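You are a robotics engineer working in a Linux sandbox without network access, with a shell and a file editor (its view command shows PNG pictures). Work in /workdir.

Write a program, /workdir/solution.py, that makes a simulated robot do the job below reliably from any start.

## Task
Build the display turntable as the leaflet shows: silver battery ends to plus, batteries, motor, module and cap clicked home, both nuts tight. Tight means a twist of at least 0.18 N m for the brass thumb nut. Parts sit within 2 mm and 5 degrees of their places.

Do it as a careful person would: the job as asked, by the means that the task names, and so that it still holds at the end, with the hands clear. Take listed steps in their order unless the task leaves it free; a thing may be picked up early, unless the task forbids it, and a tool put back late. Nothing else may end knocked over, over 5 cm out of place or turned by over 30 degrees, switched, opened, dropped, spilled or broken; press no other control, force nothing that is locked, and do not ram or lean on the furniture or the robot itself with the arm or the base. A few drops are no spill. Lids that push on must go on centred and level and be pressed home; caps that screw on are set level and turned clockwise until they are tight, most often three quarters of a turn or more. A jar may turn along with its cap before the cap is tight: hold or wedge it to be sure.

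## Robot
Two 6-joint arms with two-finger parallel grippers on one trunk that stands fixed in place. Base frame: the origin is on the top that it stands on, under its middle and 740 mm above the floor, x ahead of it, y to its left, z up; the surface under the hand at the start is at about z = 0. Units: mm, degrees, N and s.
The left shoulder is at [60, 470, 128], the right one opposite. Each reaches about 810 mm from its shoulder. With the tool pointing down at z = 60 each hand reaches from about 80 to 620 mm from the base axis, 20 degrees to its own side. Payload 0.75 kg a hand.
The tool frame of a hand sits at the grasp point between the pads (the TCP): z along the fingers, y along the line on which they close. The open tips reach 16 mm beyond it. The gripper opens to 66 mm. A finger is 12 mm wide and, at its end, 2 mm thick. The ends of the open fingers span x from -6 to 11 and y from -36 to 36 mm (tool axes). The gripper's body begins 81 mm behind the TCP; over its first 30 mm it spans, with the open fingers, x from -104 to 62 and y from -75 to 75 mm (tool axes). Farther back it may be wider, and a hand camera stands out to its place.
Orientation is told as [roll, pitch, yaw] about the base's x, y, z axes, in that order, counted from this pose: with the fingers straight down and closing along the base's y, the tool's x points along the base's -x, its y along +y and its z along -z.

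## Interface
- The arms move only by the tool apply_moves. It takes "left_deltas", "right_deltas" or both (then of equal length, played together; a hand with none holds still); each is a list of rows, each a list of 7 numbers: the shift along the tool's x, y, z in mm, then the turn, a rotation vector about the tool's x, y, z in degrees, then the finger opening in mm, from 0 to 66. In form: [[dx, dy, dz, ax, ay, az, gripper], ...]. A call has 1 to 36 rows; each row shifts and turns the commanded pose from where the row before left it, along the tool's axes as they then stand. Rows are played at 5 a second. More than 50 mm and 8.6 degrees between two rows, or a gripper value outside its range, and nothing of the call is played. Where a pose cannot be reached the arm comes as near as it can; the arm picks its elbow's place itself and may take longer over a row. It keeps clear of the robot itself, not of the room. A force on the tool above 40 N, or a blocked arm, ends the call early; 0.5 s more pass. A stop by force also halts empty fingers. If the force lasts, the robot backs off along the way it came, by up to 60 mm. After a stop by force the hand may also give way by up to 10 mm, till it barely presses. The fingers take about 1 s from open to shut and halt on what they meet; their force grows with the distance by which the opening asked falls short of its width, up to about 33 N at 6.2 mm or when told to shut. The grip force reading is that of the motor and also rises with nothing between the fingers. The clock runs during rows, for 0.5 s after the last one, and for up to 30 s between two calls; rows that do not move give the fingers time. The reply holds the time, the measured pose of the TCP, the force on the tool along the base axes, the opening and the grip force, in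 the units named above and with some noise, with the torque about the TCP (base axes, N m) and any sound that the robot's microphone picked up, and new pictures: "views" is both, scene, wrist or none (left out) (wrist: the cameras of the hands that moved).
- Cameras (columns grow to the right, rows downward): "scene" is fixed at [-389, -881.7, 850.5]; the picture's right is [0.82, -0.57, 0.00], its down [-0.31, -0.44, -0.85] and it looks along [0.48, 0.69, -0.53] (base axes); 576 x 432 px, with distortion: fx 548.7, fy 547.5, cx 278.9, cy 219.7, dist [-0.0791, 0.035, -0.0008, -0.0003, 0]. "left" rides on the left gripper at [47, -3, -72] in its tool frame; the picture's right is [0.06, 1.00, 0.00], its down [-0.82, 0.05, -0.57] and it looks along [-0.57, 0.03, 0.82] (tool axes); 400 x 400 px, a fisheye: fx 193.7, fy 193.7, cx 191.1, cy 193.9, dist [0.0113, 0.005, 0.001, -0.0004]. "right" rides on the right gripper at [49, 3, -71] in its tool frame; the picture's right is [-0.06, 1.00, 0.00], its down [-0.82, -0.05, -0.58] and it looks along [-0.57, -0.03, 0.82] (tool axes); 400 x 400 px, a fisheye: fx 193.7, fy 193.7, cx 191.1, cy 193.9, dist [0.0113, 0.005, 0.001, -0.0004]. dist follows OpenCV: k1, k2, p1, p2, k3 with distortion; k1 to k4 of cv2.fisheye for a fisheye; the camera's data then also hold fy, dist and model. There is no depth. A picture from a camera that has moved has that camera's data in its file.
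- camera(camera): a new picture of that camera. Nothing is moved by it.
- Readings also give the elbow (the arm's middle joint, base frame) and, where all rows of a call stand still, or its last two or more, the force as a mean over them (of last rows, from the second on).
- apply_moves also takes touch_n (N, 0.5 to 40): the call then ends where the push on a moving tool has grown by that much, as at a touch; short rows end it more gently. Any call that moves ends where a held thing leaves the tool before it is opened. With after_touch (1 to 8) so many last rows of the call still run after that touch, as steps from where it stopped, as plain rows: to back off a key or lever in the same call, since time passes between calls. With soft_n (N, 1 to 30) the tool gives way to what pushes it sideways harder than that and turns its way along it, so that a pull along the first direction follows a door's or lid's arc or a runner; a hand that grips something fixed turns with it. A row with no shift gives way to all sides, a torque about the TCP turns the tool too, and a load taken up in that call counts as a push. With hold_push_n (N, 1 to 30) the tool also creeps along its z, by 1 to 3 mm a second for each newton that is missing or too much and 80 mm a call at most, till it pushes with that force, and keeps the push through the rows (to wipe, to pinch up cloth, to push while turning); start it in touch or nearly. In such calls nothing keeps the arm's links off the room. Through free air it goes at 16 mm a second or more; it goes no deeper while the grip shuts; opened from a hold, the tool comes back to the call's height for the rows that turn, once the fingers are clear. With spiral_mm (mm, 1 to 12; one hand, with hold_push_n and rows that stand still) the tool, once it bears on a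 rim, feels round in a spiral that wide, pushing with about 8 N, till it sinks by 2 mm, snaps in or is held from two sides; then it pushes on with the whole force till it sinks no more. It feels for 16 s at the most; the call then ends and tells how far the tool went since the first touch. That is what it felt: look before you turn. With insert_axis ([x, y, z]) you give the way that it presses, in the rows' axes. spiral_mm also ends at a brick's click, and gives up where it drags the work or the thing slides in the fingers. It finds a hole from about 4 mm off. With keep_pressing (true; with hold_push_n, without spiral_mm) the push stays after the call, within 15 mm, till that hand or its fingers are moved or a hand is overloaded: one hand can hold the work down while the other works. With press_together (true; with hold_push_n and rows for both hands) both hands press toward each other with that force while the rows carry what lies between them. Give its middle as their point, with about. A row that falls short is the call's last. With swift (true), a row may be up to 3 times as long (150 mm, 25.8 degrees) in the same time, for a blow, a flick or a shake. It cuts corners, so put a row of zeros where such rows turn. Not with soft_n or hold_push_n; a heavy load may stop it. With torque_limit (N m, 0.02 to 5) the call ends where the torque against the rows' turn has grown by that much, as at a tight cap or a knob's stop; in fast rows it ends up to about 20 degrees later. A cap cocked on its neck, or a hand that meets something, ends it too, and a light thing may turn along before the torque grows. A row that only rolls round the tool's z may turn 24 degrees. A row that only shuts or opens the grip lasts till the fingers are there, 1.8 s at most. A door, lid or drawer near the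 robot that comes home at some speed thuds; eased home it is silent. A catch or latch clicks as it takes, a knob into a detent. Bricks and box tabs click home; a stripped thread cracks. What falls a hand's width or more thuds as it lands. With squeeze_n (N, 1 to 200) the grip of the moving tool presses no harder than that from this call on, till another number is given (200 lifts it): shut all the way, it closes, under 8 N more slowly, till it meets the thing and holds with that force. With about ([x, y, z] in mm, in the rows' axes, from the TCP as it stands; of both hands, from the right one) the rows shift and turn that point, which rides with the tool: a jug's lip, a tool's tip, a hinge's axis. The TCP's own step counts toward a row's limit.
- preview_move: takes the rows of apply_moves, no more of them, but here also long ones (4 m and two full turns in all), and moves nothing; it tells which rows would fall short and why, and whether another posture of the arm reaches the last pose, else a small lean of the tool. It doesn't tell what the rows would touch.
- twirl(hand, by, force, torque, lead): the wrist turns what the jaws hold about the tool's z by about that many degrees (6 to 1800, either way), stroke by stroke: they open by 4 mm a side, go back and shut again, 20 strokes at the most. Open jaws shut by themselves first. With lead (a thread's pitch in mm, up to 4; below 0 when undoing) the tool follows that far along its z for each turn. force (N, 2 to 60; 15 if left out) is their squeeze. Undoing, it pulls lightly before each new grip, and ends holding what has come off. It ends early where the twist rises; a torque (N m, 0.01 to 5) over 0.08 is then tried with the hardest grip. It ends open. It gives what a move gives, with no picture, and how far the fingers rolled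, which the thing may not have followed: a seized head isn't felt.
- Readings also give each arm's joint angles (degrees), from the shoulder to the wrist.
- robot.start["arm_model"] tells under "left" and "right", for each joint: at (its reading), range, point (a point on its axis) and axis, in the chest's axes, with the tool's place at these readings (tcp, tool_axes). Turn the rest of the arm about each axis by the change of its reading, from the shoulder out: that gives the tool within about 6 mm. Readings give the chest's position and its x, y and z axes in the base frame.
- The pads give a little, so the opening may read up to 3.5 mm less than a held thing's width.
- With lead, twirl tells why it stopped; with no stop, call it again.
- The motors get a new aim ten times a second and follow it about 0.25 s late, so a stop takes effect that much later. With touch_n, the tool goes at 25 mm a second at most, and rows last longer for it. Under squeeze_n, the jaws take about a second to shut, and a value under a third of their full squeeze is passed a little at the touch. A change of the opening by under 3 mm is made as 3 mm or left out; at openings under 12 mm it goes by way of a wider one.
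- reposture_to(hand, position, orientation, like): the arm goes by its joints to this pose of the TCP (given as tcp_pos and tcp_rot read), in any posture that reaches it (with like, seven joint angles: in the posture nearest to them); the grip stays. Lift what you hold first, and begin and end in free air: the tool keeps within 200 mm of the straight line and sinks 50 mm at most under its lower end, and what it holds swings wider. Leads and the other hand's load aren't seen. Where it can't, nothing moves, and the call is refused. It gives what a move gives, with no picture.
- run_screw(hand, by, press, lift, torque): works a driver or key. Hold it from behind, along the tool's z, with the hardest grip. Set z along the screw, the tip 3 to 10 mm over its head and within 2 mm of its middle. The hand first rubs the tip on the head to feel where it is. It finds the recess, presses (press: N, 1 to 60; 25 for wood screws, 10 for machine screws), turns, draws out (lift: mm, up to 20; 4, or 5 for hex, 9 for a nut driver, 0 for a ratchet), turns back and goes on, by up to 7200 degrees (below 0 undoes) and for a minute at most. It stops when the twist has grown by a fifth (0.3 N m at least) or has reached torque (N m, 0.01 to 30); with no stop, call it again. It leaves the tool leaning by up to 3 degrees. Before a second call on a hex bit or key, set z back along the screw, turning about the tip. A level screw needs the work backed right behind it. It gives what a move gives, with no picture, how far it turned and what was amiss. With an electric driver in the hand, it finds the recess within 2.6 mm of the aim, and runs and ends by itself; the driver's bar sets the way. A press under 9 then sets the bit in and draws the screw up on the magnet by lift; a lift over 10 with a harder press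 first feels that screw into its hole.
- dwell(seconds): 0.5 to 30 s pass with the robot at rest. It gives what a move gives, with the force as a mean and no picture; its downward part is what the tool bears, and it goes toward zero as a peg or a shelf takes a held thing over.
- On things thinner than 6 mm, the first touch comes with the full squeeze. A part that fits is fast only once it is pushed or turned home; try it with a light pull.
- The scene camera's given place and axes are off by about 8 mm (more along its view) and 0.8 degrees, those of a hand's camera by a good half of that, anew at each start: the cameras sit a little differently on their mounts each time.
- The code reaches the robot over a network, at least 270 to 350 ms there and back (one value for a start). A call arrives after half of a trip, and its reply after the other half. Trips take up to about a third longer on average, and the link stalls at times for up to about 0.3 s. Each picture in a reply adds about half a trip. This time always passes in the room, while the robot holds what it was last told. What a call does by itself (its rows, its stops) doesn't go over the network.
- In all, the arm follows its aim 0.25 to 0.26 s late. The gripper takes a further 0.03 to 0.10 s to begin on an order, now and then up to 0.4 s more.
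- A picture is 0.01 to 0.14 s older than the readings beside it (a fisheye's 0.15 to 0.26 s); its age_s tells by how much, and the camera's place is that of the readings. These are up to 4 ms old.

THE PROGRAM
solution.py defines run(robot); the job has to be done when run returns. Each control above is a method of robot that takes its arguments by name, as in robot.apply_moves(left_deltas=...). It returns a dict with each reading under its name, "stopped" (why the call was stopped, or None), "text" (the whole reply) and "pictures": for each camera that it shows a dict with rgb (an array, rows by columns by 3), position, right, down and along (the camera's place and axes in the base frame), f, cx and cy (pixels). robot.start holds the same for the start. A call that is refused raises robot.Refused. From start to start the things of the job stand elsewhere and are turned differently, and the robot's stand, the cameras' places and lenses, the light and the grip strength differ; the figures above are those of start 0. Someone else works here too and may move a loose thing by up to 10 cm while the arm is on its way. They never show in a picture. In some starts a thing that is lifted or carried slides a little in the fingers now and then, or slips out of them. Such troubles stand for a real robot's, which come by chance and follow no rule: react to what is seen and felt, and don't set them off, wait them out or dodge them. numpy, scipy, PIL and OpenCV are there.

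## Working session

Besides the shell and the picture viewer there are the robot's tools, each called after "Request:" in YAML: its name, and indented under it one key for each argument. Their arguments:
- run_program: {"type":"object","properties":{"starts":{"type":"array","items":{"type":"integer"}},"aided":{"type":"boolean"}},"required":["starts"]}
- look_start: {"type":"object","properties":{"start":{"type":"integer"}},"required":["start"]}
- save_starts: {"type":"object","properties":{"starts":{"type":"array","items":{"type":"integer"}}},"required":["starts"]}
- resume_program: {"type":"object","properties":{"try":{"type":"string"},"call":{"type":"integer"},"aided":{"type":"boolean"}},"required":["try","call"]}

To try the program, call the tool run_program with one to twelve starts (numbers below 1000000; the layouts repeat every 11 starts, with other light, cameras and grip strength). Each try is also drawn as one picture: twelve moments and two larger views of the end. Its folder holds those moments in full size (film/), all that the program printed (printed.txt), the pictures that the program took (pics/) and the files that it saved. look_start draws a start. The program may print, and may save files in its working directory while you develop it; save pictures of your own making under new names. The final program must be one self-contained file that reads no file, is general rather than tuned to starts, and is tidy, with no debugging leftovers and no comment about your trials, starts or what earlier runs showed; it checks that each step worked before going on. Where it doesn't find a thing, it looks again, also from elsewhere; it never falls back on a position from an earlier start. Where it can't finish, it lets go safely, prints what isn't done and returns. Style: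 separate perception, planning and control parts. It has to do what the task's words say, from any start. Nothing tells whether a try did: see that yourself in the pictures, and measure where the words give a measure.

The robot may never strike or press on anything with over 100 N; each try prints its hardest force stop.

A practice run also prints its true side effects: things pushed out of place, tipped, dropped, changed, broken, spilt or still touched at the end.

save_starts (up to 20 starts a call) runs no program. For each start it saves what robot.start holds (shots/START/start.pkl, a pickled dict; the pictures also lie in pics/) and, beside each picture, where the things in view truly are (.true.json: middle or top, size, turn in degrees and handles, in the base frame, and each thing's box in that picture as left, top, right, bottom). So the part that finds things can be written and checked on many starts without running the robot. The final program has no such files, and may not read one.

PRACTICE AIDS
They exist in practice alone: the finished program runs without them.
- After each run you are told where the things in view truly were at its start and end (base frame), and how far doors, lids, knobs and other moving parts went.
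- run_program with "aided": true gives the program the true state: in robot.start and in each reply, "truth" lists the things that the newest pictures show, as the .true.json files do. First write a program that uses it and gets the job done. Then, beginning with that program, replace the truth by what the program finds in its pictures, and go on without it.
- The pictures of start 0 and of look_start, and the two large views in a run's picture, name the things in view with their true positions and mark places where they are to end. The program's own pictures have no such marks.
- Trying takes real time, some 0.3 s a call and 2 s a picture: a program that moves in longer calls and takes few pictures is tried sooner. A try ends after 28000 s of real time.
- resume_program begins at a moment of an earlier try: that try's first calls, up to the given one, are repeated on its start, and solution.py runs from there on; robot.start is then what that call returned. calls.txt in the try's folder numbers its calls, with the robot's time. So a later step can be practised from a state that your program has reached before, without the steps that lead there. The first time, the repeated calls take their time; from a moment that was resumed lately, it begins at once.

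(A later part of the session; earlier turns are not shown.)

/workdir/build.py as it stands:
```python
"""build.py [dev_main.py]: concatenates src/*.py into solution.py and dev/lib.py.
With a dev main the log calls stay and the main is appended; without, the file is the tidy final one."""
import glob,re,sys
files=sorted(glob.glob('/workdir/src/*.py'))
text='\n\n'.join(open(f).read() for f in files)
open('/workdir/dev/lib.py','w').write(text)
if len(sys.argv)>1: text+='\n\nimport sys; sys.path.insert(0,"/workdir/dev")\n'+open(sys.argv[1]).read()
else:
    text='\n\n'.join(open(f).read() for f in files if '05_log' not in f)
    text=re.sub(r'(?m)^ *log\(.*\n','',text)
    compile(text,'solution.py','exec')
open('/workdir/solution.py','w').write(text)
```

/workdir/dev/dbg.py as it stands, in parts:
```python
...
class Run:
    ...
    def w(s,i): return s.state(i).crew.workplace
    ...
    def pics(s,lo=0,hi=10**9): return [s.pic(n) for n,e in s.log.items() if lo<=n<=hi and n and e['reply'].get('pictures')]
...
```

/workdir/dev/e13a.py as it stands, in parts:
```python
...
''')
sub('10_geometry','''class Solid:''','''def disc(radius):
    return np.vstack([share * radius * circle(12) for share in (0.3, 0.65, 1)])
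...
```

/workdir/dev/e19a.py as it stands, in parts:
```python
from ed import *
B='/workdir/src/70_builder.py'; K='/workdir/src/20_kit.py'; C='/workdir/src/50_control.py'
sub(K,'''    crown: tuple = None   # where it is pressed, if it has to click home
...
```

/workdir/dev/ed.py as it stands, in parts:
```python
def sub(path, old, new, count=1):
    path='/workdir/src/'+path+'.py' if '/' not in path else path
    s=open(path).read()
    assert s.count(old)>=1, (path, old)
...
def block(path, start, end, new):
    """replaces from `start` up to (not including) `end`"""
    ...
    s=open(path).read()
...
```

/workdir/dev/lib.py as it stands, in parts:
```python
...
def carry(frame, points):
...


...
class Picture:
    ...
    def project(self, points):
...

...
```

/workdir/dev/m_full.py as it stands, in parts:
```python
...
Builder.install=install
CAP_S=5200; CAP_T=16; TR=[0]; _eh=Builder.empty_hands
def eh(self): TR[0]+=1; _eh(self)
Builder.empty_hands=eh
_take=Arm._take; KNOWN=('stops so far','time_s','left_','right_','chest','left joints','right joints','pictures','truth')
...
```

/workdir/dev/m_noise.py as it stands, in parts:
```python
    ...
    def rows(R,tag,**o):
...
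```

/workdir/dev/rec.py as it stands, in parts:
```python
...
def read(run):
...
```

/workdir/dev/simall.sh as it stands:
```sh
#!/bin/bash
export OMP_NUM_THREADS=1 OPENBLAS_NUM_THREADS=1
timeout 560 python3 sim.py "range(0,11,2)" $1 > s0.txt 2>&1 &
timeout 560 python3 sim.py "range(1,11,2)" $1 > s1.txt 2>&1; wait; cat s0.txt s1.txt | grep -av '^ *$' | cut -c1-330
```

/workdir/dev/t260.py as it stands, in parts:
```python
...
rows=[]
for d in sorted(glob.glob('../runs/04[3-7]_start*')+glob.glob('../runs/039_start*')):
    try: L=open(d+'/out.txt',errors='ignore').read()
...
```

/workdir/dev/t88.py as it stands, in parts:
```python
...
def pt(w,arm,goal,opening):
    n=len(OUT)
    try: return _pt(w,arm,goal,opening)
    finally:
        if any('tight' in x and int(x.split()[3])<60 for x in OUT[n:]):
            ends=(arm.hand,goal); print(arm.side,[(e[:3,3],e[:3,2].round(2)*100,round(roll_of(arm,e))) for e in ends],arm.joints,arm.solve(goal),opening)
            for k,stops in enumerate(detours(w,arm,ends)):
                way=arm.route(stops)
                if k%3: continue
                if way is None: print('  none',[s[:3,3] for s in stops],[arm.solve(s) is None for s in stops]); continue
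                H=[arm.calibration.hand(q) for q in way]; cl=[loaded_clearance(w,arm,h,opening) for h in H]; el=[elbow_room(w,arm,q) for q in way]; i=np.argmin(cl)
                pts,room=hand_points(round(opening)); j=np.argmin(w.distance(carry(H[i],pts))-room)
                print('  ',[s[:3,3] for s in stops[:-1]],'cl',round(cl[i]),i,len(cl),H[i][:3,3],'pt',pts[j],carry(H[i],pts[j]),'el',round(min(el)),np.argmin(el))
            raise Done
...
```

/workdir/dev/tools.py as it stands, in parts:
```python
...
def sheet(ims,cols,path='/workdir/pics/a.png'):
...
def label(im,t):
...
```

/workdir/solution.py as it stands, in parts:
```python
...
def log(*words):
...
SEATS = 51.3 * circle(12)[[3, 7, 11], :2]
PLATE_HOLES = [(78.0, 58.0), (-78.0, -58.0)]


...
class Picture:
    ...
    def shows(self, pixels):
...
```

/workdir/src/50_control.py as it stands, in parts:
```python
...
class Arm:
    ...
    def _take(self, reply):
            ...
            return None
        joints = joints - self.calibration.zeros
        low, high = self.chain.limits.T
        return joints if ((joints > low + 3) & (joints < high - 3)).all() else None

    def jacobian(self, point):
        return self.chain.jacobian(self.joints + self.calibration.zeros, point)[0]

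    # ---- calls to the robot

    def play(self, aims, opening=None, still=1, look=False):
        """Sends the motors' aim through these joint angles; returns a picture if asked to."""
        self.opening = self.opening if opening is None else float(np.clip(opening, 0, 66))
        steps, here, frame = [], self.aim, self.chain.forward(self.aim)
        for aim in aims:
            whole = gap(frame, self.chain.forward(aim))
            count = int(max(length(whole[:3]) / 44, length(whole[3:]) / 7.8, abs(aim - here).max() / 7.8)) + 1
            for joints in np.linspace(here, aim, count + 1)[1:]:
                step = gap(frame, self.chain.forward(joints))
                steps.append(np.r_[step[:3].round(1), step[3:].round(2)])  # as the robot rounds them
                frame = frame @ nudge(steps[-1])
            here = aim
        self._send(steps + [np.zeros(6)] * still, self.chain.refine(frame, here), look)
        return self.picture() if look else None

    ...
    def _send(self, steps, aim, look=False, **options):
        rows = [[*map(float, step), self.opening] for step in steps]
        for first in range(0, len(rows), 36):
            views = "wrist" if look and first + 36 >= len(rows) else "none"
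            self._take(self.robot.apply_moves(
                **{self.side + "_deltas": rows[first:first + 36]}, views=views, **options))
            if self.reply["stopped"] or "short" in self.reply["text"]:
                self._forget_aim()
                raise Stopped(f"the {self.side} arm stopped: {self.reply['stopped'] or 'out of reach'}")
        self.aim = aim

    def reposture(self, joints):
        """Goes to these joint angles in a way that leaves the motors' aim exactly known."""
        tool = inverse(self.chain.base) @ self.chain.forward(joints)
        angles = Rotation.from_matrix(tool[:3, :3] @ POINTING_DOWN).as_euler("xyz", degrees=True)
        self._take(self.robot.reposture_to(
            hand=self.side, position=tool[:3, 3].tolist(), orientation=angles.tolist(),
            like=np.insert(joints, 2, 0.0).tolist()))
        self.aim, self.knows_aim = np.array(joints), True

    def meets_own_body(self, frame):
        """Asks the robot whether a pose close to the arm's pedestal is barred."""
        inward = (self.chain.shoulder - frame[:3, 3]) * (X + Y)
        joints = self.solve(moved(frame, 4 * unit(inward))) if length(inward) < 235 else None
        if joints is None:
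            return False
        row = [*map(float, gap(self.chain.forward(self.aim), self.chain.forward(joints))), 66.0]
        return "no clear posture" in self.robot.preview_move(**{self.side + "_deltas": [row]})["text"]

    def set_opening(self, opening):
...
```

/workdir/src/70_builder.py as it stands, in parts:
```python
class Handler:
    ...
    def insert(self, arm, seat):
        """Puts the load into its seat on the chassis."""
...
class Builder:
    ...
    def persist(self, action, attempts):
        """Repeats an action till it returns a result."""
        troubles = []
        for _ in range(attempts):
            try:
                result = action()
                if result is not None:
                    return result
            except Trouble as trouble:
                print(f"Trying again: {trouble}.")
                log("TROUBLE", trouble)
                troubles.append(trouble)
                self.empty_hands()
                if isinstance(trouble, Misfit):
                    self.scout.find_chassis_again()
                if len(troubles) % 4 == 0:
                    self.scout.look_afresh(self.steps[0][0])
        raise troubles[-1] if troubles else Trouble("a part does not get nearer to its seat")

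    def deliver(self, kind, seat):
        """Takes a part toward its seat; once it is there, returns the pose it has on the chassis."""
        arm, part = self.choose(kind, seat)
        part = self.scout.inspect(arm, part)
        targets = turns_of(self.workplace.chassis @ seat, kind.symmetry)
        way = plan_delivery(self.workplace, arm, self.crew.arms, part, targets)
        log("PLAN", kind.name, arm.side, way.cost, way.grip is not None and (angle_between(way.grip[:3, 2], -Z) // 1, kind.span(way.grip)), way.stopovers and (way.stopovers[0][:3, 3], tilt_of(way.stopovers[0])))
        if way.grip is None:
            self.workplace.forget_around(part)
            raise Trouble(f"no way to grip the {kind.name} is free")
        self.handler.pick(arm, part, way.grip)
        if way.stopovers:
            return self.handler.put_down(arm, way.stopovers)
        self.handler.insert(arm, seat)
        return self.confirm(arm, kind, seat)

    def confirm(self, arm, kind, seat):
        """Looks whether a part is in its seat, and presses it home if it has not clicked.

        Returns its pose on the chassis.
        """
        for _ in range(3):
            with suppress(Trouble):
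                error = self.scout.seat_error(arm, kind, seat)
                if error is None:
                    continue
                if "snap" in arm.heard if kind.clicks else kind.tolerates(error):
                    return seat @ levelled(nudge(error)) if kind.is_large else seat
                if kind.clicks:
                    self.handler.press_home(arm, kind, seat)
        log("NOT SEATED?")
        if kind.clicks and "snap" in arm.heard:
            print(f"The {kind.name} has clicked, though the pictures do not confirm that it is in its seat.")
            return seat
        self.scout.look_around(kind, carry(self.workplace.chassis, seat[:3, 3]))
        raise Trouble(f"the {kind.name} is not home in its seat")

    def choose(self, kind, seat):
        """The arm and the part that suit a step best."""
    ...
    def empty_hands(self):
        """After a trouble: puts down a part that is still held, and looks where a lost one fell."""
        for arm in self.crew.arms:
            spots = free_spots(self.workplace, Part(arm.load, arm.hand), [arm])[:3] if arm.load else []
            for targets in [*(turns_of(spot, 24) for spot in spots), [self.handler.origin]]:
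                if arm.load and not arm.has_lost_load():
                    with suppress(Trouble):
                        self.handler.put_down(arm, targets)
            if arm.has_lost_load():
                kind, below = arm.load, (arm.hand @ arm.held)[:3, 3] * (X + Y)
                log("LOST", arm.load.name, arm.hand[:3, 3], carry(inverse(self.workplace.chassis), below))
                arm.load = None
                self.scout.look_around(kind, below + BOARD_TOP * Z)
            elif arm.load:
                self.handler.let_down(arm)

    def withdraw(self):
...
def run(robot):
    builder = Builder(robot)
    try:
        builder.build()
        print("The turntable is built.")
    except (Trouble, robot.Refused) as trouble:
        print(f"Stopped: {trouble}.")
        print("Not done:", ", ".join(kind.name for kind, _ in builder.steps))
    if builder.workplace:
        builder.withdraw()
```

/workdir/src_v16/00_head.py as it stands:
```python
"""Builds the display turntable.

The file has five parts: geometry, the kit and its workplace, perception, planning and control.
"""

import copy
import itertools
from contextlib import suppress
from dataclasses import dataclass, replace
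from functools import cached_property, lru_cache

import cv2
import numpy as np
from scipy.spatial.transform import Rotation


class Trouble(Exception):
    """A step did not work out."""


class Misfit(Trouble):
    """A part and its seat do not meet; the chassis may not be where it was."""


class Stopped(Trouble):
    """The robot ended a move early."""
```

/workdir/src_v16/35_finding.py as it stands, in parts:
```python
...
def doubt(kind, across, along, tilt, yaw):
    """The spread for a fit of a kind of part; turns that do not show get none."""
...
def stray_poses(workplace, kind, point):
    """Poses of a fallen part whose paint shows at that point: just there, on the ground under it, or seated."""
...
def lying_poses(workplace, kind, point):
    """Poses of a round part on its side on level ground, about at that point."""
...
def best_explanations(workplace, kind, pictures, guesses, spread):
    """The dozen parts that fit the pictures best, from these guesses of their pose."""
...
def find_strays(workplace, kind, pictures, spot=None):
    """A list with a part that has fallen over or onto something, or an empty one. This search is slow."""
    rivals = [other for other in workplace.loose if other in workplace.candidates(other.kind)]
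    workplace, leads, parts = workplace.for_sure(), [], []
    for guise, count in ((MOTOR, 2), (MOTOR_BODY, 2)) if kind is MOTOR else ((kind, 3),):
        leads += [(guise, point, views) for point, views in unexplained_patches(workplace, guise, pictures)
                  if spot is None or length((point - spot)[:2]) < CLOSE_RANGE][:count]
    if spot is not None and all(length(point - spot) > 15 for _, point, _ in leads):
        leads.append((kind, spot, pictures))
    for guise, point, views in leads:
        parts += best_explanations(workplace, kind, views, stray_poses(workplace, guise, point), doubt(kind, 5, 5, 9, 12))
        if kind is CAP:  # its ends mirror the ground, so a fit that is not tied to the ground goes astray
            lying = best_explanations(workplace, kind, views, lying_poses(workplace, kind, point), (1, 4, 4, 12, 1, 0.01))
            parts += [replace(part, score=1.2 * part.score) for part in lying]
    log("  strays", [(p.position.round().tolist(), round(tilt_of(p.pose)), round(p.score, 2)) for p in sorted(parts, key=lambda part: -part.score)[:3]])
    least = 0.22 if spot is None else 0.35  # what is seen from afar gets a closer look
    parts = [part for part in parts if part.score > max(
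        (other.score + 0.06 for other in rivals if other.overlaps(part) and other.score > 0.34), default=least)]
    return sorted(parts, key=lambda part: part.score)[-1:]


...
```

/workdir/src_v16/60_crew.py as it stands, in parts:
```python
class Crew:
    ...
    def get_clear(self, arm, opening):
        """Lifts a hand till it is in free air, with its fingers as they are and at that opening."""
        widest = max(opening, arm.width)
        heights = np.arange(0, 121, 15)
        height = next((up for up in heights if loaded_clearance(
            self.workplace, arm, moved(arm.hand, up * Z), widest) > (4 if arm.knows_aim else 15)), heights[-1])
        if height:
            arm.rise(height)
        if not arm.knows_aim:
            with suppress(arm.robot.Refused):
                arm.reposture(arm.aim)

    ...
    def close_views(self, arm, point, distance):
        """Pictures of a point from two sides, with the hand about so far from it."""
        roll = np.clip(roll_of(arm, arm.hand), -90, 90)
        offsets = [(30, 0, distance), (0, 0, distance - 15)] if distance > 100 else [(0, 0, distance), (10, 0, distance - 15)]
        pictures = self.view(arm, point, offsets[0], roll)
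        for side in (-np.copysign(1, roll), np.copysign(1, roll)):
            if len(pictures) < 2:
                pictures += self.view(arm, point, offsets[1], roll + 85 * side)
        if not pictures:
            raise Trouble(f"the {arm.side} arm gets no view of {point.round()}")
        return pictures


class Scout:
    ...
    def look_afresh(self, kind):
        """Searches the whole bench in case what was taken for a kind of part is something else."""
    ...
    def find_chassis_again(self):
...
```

```bash
cd /workdir/dev && rm -rf ../src_v17 && cp -r ../src ../src_v17 && python3 verdict.py 048 | grep -v "snaps 5 \[\]" | cut -c1-160; python3 t260.py | head -0; sed -i "s/04\[3-7\]_start\*')+glob.glob('..\/runs\/039_start\*')/048_start*')/" t260.py; python3 t260.py | cut -c1-300; echo; grep -a -A400 "^STEP 4 " ../runs/048_start133/out.txt | awk 'NR>1 && /^STEP/{exit} {print}' | grep -av glide | cut -c1-170 | head -70
```

```text
048_start118 snaps 5 ['battery:unseen', 'battery:unseen', 'module:unseen', 'motor:unseen', 'white gear:unseen', 'yellow gear:unseen', 'blue gear:unseen', 'red g
048_start124 snaps 5 ['ball:xy2.6 z0.0 t29 @1525']
048_start126 snaps 5 ['ball:xy2.7 z0.0 t17 @1237', 'cap:xy0.0 z1.0 t1 @1237']
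048_start49 snaps 5 ['cap:xy0.0 z0.0 t3 @1258']
[(('battery', True, False), 1), (('battery', True, True), 23), (('cap', True, True), 12), (('module', True, False), 3), (('module', True, True), 9), (('motor', True, False), 1), (('motor', True, True), 11)]
battery 24 [[-1.5, -0.9, 0.3, 1.5, 1.7], [0.0, 0.0, 0.0, 2.0, 2.0], [0.5, 0.5, 0.7, 0.9, 0.9]]
module 12 [[-2.0, -1.8, -0.7, -0.2, -0.1], [1.0, 1.0, 1.0, 2.0, 2.0], [0.3, 0.3, 0.6, 1.0, 1.2]]
motor 12 [[-1.9, -1.9, -0.6, 0.5, 0.6], [1.0, 1.0, 2.0, 5.0, 5.0], [0.3, 0.3, 1.0, 1.8, 2.0]]
cap 12 [[-0.1, -0.1, 0.5, 1.5, 2.2], [1.0, 1.0, 3.0, 7.0, 7.0], [0.1, 0.2, 1.0, 2.0, 2.3]]

STEP 4 white gear call 251 sim 590.60 wall 343.48 cpu 42.07
  inspect right [('white gear', [516.7, -283.8, 10.0], 23, np.float64(0.68))]
PLAN white gear right 2.92 (13.0, 13) None
  track [ 0.51  0.03 -0.33 -0.24  0.36 -0.  ] 0.70 0.70 129
  track [-1.14  0.01 -0.01  0.02 -0.08  0.  ] 0.51 0.51 104
  miss [ 0.49  0.83 -0.3 ] [-1.41 -0.63  2.04]
  closed 12.50 [-0.31 -0.38  3.33]
  inhand [ 0.    0.01 -0.03 -0.   -0.    0.  ] 0.80 0.80
    pic 268 held [ 3.49 -0.07 21.33] tilt 0.46 w 12.50 [([338.0, 72.0, 90.0], 1)] 
  chassis [-0.23 -0.52 -0.08 -0.01  0.01 -0.07] 0.66 357
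  at [-0.62 -0.77 17.48]
  down 14.86 
  inhand [-0.02  0.02  0.04 -0.    0.    0.  ] 0.80 0.80
    pic 282 held [ 3.49 -0.07 21.33] tilt 0.28 w 12.50 [([334.0, 71.0, 91.0], 0)] 
  chassis [ 0.14 -0.02 -0.23  0.03  0.02 -0.02] 0.64 361
  at [-0.24  0.23 17.94]
  down 16.30 
  inhand [-0.02  0.05  0.06 -0.   -0.    0.  ] 0.79 0.80
    pic 296 held [ 3.49 -0.07 21.33] tilt 0.09 w 12.50 [([334.0, 70.0, 87.0], 0)] 
  chassis [-0.32 -0.38 -0.07  0.02 -0.   -0.02] 0.64 337
  at [-0.55 -0.   17.99]
  down 14.77 
  inhand [-0.02  0.05  0.04 -0.   -0.    0.  ] 0.80 0.80
    pic 309 held [ 3.49 -0.07 21.33] tilt 0.16 w 12.50 [([334.0, 71.0, 91.0], 0)] 
  chassis [ 0.27  0.18 -0.1   0.04 -0.01  0.04] 0.65 358
  at [-0.13 -0.16 16.27]
  down 16.13 
  inhand [-0.02  0.    0.04 -0.   -0.    0.  ] 0.79 0.79
    pic 321 held [ 3.49 -0.07 21.33] tilt 0.49 w 12.50 [([335.0, 69.0, 81.0], 1)] 
  chassis [ 0.05  0.1  -0.14  0.02  0.   -0.04] 0.64 327
  at [ 0.7  -0.08 23.49]
  down 15.75 
  inhand [-0.02  0.03  0.03 -0.   -0.    0.  ] 0.80 0.80
    pic 333 held [ 3.49 -0.07 21.33] tilt 0.48 w 12.50 [([336.0, 72.0, 90.0], 0)] 
  chassis [ 0.05  0.01 -0.12  0.03 -0.   -0.06] 0.66 360
  at [ 0.3   0.24 16.23]
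  down 16.11 
  inhand [-0.03  0.04  0.1  -0.   -0.    0.  ] 0.80 0.80
    pic 346 held [ 3.49 -0.07 21.33] tilt 0.19 w 12.50 [([336.0, 71.0, 87.0], 1)] 
  chassis [-0.07  0.15 -0.03  0.03 -0.01  0.05] 0.66 346
  at [-0.24 -0.19 16.16]
  down 16.01 
  inhand [-0.02  0.06  0.04 -0.   -0.    0.  ] 0.80 0.80
    pic 359 held [ 3.49 -0.07 21.33] tilt 0.37 w 12.50 [([334.0, 72.0, 89.0], 0)] 
  chassis [-0.01 -0.22 -0.08  0.   -0.02  0.01] 0.66 361
  at [-0.41 -0.23 17.28]
  down 14.54 
TROUBLE the white gear does not go into its place
  inhand [-0.01  0.02 -0.   -0.   -0.    0.  ] 0.79 0.79
    pic 374 held [ 3.49 -0.07 21.33] tilt 1.03 w 12.50 [([182.0, 19.0, 42.0], 0)] 
  inspect left [('white gear', [176.1, 23.0, -2.7], 0, np.float64(0.75)), ('yellow gear', [222.2, -60.2, 7.6], 0, np.float64(0.71)), ('ball', [195.9, 95.4, -0.8], 0, np.f
PLAN white gear left 0.00 (0.0, 13) None
  track [ 0.61  0.24 -0.12 -0.39 -0.27  0.  ] 0.74 0.74 129
  track [ 0.24 -0.22 -0.63 -0.65 -0.21 -0.  ] 0.55 0.55 102
  miss [0.15 0.12 0.36] [ 0.1  -1.28  2.73]
  closed 12.20 [-0.57  1.49  3.72]
  inhand [ 0.04  0.03  0.05 -0.    0.    0.  ] 0.75 0.75
    pic 407 held [ 1.33  0.29 20.89] tilt 1.13 w 12.20 [([335.0, 67.0, 99.0], 0)] 
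  chassis [ 0.13  0.79 -0.18  0.04 -0.06  0.03] 0.65 326
  at [ 0.13  0.18 17.15]
  down -1.76 
  chassis [-0.31 -0.01 -0.08  0.15 -0.16 -0.04] 0.64 956
  seated [-0.22  0.11 -0.49 -0.91 -0.38 -0.  ] 0.74 1.00 226Exception ignored on flushing sys.stdout:
BrokenPipeError: [Errno 32] Broken pipe
```

```bash
cd /workdir/dev && grep -a -A400 "^STEP 10 " ../runs/048_start124/out.txt | awk 'NR>1 && /^STEP/{exit} {print}' | grep -av -E "glide|stroke|grip|twist" | cut -c1-190 | head -50
```

```text
STEP 10 nut call 1123 sim 1469.50 wall 847.29 cpu 56.67
  inspect right [('nut', [274.9, 103.0, 7.0], 0, np.float64(0.66)), ('ball', [203.3, 111.9, 9.4], 0, np.float64(0.56))]
  ends [12.18 10.23]
PLAN nut right 5.27 (6.0, 26) None
  track [-0.16 -0.88 -0.04 -0.38 -0.11 -0.  ] 0.69 0.69 95
  track [ 0.5  -0.78 -0.15 -0.57  0.04  0.  ] 0.67 0.67 97
  miss [0.79 1.53 0.76] [ 4.    8.9  -1.53]
  closed 24.20 [ 5.04 12.68  0.15]
  inhand [ 0.31 -0.82  0.07 -4.38 -1.19 -0.01] 0.62 0.65
    pic 1141 held [ 0.43 -0.11 21.59] tilt 0.21 w 24.20 [([366.0, -118.0, 115.0], 3)] ERR right nut| 1.46 0.73 -4.97 -1.55 -0.53
  chassis [ 0.61 -0.26  0.15  0.   -0.   -0.05] 0.73 215
  post [0. 0. 0.] 0.00 0
  post [0.23 0.75 0.  ] 0.70 122
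  at [-0.14  0.22 13.1 ]
  down 5.96 
  chassis [-0.07 -0.26  0.11 -0.03 -0.    0.08] 0.65 565
  seated [ 2.79  3.4  -1.25 -0.4   0.26 -0.  ] 0.16 0.86 195
  chassis [ 0.57  0.28 -0.01 -0.03  0.05  0.29] 0.65 563
  seated [-0.08  1.8   4.22  0.97  1.97 -0.01] 0.16 0.86 195
  chassis [-0.43 -0.15  0.14 -0.01 -0.   -0.29] 0.65 563
  seated [-0.47  2.99  4.01 -2.69  1.59 -0.01] 0.15 0.86 196
NOT SEATED?
  strays [([363.0, -126.0, 85.0], 90, np.float64(0.56)), ([363.0, -125.0, 85.0], 90, np.float64(0.56)), ([363.0, -126.0, 85.0], 90, np.float64(0.56))]
TROUBLE the nut is not home in its seat
  inspect right []
  strays [([363.0, -125.0, 84.0], 89, np.float64(0.55)), ([363.0, -125.0, 84.0], 89, np.float64(0.55)), ([363.0, -125.0, 84.0], 89, np.float64(0.55))]
  ends [10.66  8.06]
PLAN nut right 8.55 (61.0, 26) (array([184.15, -45.  ,  13.07]), 25.999999999999996)
  track [-0.8   0.01 -0.02 -0.21  0.01  0.  ] 0.69 0.69 101
  track [ 0.03  0.24  0.52  3.15  0.28 -0.03] 0.73 0.73 98
  miss [ 1.45 -0.81 -0.54] [-0.26  0.63  3.01]
  closed 24.60 [-2.52 -3.05  2.12]
  inhand [-0.27 -0.03  0.07 -0.02  1.25 -0.  ] 0.79 0.80
    pic 1182 held [-8.39  0.01 16.5 ] tilt 26.87 w 24.60 [([186.0, -46.0, 49.0], 26)] 
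  inspect right [('nut', [184.8, -40.9, 8.9], 0, np.float64(0.71))]
  ends [12.33 10.92]
PLAN nut right 0.01 (0.0, 26) None
  track [ 0.01 -0.14  0.02  0.06 -0.01 -0.  ] 0.74 0.74 99
  track [-0.04  0.18  0.04  0.   -0.19  0.  ] 0.66 0.66 98
  miss [ 0.07 -0.12 -0.52] [ 0.02 -0.43  1.89]
  closed 24.60 [0.77 1.76 4.1 ]
  inhand [ 0.01 -0.11  0.02 -0.66  0.    0.  ] 0.67 0.67
    pic 1210 held [ 1.73  0.19 18.98] tilt 0.31 w 24.60 [([367.0, -119.0, 117.0], 1)] ERR right nut| 1.00 -0.53 -1.90 -0.31 -1.09
  chassis [ 0.09 -0.38  0.09 -0.03 -0.03 -0.13] 0.66 226
  post [2.88 0.61 0.  ] 0.51 26
  at [-0.95  0.34 13.07]
  down 8.93 
  inhand [ 0.04 -0.49  0.04 -3.65 -0.01  0.  ] 0.65 0.68
    pic 1221 held [ 1.73  0.19 18.98] tilt 0.28 w 24.30 [([371.0, -117.0, 110.0], 2)] ERR right nut| -1.58 -0.78 -1.78 1.67 0.58
  chassis [ 0.93 -2.79  0.18 -0.03 -0.04  0.1 ] 0.65 220
```

```bash
cd /workdir/dev && cat > e19b.py <<'EOF'
from ed import *
B='/workdir/src/70_builder.py'; C='/workdir/src/50_control.py'; W='/workdir/src/60_crew.py'; H='/workdir/src/00_head.py'; F='/workdir/src/35_finding.py'
block(H,'"""Builds the display turntable.','import copy','''"""Builds the display turntable as its leaflet shows.

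The hands' cameras calibrate both arms on the chassis and find the parts. Each part is looked at
closely, picked up, sighted over its seat and put in. Its click, a picture of it in its seat or the
twist that it stands has to bear the step out before the next one begins.

The file has five parts: geometry, the kit and its workplace, perception, planning and control.
Units are millimetres, degrees and newtons; a pose is a 4 x 4 matrix.
"""

''')
sub(C,'''    # ---- calls to the robot

''','''    # ---- calls to the robot

    def _call(self, control, **arguments):
        try:
            return control(**arguments)
        except self.robot.Refused as refusal:
            raise Trouble(f"the {self.side} arm refused a move: {refusal}") from refusal

''')
sub(C,'''            self._take(self.robot.apply_moves(
                **{self.side + "_deltas": rows[first:first + 36]}, views=views, **options))
''','''            deltas = {self.side + "_deltas": rows[first:first + 36]}
            self._take(self._call(self.robot.apply_moves, **deltas, views=views, **options))
''')
sub(C,'''        self._take(self.robot.reposture_to(
            hand=self.side, position=tool[:3, 3].tolist(), orientation=angles.tolist(),
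            like=np.insert(joints, 2, 0.0).tolist()))
''','''        self._take(self._call(self.robot.reposture_to, hand=self.side, position=tool[:3, 3].tolist(),
                              orientation=angles.tolist(), like=np.insert(joints, 2, 0.0).tolist()))
''')
sub(C,'''        return "no clear posture" in self.robot.preview_move(**{self.side + "_deltas": [row]})["text"]
''','''        return "no clear posture" in self._call(self.robot.preview_move, **{self.side + "_deltas": [row]})["text"]
''')
sub(W,"with suppress(arm.robot.Refused):","with suppress(Trouble):")
sub(B,"except (Trouble, robot.Refused) as trouble:","except Trouble as trouble:")
block(B,'''                self.empty_hands()
                if isinstance(trouble, Misfit):''','''    def deliver(self''','''                with suppress(Trouble):
                    self.recover(troubles)
        raise troubles[-1] if troubles else Trouble("a part does not get nearer to its seat")

    def recover(self, troubles):
        """Frees the hands after the last of these troubles, and looks again at what may have been mistaken."""
        self.empty_hands()
        if isinstance(troubles[-1], Misfit):
            self.scout.find_chassis_again()
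        if len(troubles) % 4 == 0:
            self.scout.look_afresh(self.steps[0][0])

''')
sub(B,'''        arm, part = self.choose(kind, seat)
''','''        self.empty_hands()
        arm, part = self.choose(kind, seat)
''')
sub(B,'"""After a trouble: puts down a part','"""Puts down a part')
sub(B,'''    if builder.workplace:
        builder.withdraw()''','''    finally:
        if builder.workplace:
            builder.withdraw()''')
sub(W,'''        offsets = [(30, 0, distance), (0, 0, distance - 15)] if distance > 100 else [(0, 0, distance), (10, 0, distance - 15)]
''','''        ahead = (30, 0) if distance > 100 else (0, 10)
        offsets = [(ahead[0], 0, distance), (ahead[1], 0, distance - 15)]
''')
sub(F,'''        parts += best_explanations(workplace, kind, views, stray_poses(workplace, guise, point), doubt(kind, 5, 5, 9, 12))
''','''        guesses = stray_poses(workplace, guise, point)
        parts += best_explanations(workplace, kind, views, guesses, doubt(kind, 5, 5, 9, 12))
''')
sub(F,'''            lying = best_explanations(workplace, kind, views, lying_poses(workplace, kind, point), (1, 4, 4, 12, 1, 0.01))
''','''            guesses = lying_poses(workplace, kind, point)
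            lying = best_explanations(workplace, kind, views, guesses, (1, 4, 4, 12, 1, 0.01))
''')
EOF
python3 e19b.py && sed -i 's/_eh=Builder.empty_hands/_eh=Builder.recover/; s/^def eh(self): TR\[0\]+=1; _eh(self)/def eh(self,t): TR[0]+=1; _eh(self,t)/; s/^Builder.empty_hands=eh/Builder.recover=eh/' m_full.py && cd .. && python3 build.py && cat > dev/lint.py <<'EOF'
import ast,re,collections
src=open('/workdir/solution.py').read(); T=ast.parse(src)
words=collections.Counter(re.findall(r'[A-Za-z_]\w*',src))
for n in ast.walk(T):
    if isinstance(n,(ast.FunctionDef,ast.ClassDef)) and words[n.name]<2 and not n.name.startswith('__') and n.name!='run': print('unused def',n.name)
    if isinstance(n,ast.FunctionDef):
        st={x.id for x in ast.walk(n) if isinstance(x,ast.Name) and isinstance(x.ctx,ast.Store)}|{a.arg for a in n.args.args}|{h.name for h in ast.walk(n) if isinstance(h,ast.ExceptHandler) and h.name}
        ld={x.id for x in ast.walk(n) if isinstance(x,ast.Name) and isinstance(x.ctx,ast.Load)}
        u=st-ld-{'_','self'}
        if u: print('unused in',n.name,u)
    if isinstance(n,ast.alias) and words[(n.asname or n.name).split('.')[0]]<2: print('unused import',n.name)
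    if isinstance(n,ast.Assign):
        for t in n.targets:
            for x in ast.walk(t):
                nm=x.id if isinstance(x,ast.Name) else x.attr if isinstance(x,ast.Attribute) else None
                if nm and words[nm]<2: print('unused name',nm)
for i,l in enumerate(src.split('\n')):
    if len(l)>120 or l!=l.rstrip(): print('long',i+1)
print(re.findall(r'\n{4,}',src), [w for w in ('truth','pickle','open(','aided','trial','debug','sys.') if w in src])
EOF
python3 dev/lint.py; wc -l solution.py; grep -n "^# [A-Z]" solution.py | head -20
```

```text
unused name PLATE_HOLES
unused in view {'trouble'}
[] []
2720 solution.py
35:# Geometry (mm, degrees; a pose is a 4 x 4 matrix)
459:# The kit: its parts, their places as the leaflet shows them, and the workplace
778:# Perception
781:# Hues as log(red / green) + i log(blue / green), counted from the mat's; with the least
1114:# Large parts first, since they explain what would pass for small ones; look-alikes together.
1489:# Planning
1497:# Small turns of the hand about its pads, which a part follows as the jaws close.
1824:# Control
```

```bash
cd /workdir/dev && cat > t266.py <<'EOF'
from dbg import *
import re
ims=[]
for run in ['047_start121','048_start133','047_start123','048_start124','048_start125','048_start126','048_start127','048_start128','048_start129','048_start130','048_start131']:
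    n=int(re.search(r'STEP 2 module call (\d+)',open(f'../runs/{run}/out.txt',errors='ignore').read())[1])
    R=Run(run,n-6,n); p=R.pics()[-1]; w=R.w(2)
    g=np.stack(np.meshgrid(np.linspace(-40,40,240),np.linspace(105,10,285)),-1); P=np.concatenate([g,np.full((285,240,1),24.0)],-1)
    ims.append(label(cv2.remap(p.rgb,np.float32(p.project(carry(w.chassis,P.reshape(-1,3))).reshape(285,240,2)),None,cv2.INTER_CUBIC),run[4:]))
sheet(ims,6)
EOF
python3 t266.py
```

```text
(no output)
```

View /workdir/pics/a.png

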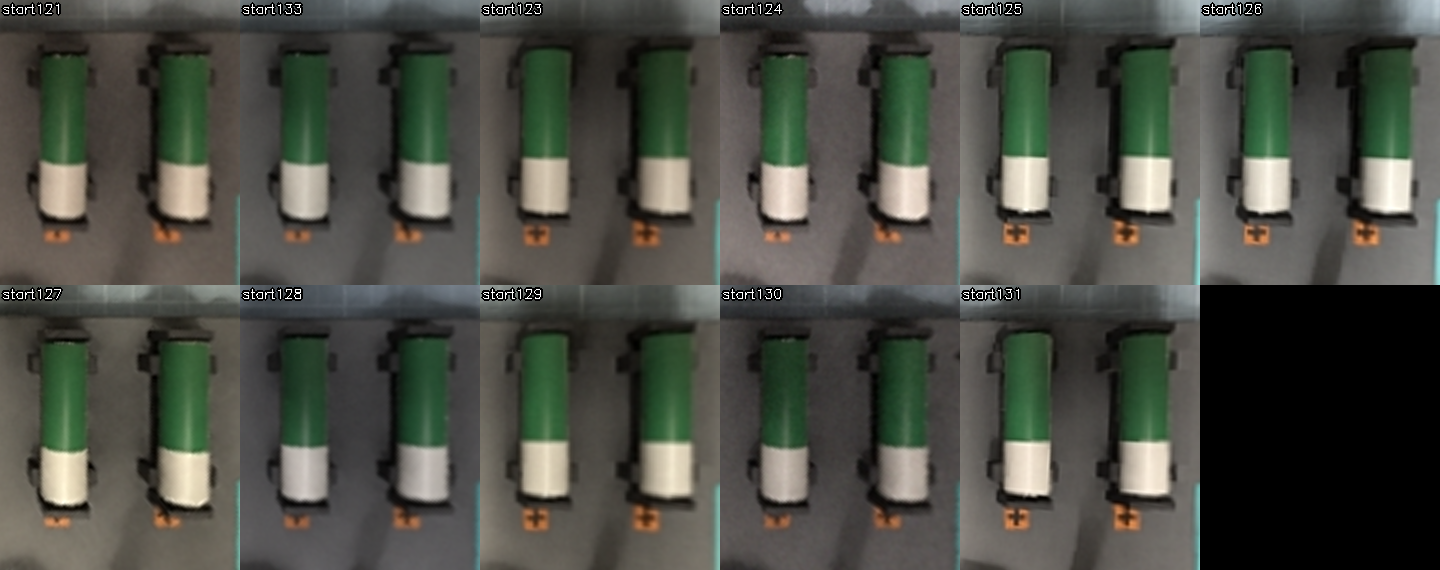

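```bash
cd /workdir/dev && python3 - <<'EOF'
from ed import *
sub('20_kit','PLATE_HOLES = [(78.0, 58.0), (-78.0, -58.0)]\n','')
sub('60_crew','''        except Trouble as trouble:
            log("  no view", trouble)
''','''        except Trouble:
            log("  no view", point)
''')
sub('10_geometry','# Geometry (mm, degrees; a pose is a 4 x 4 matrix)','# Geometry')
EOF
cd .. && python3 build.py && python3 dev/lint.py && cd dev && ./simall.sh 0 | cut -c1-60; cd .. && rm -rf src_v18 && cp -r src src_v18 && cp solution.py tidy_v18.py
```

```text
[] []
0 0 29s rows 6707 battery:l19/27w50->[115. 180.] module:l5/7
2 0 17s rows 5564 nut:r7/21 nut:l11/36
4 0 20s rows 5434 battery:l6/13 module:l7/17
6 0 22s rows 5502 battery:l8/18 ball:l7/21
8 0 31s rows 6413 battery:l8/14 blue gear:r5/0->[175. -30.] 
  !  tight travel 79 [348. -72.  75.] [362. 111. 161.] 278 1
   cap:r5/0->[187.   0.]
10 0 16s rows 5437 ball:l4/14 ball:l5/14
1 0 27s rows 6965 battery:l10/0w50->[163.  30.] battery:l8/0
3 0 23s rows 6142 battery:l9/7->[127. 135.] battery:l5/13 nu
5 0 21s rows 5764 battery:l7/18 nut:l6/0->[187.   0.]
7 0 21s rows 6614 blue gear:r5/0->[175.  15.] red gear:r5/0-
9 0 32s rows 6609 module:l16/31->[139. 105.] blue gear:l5/14
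```

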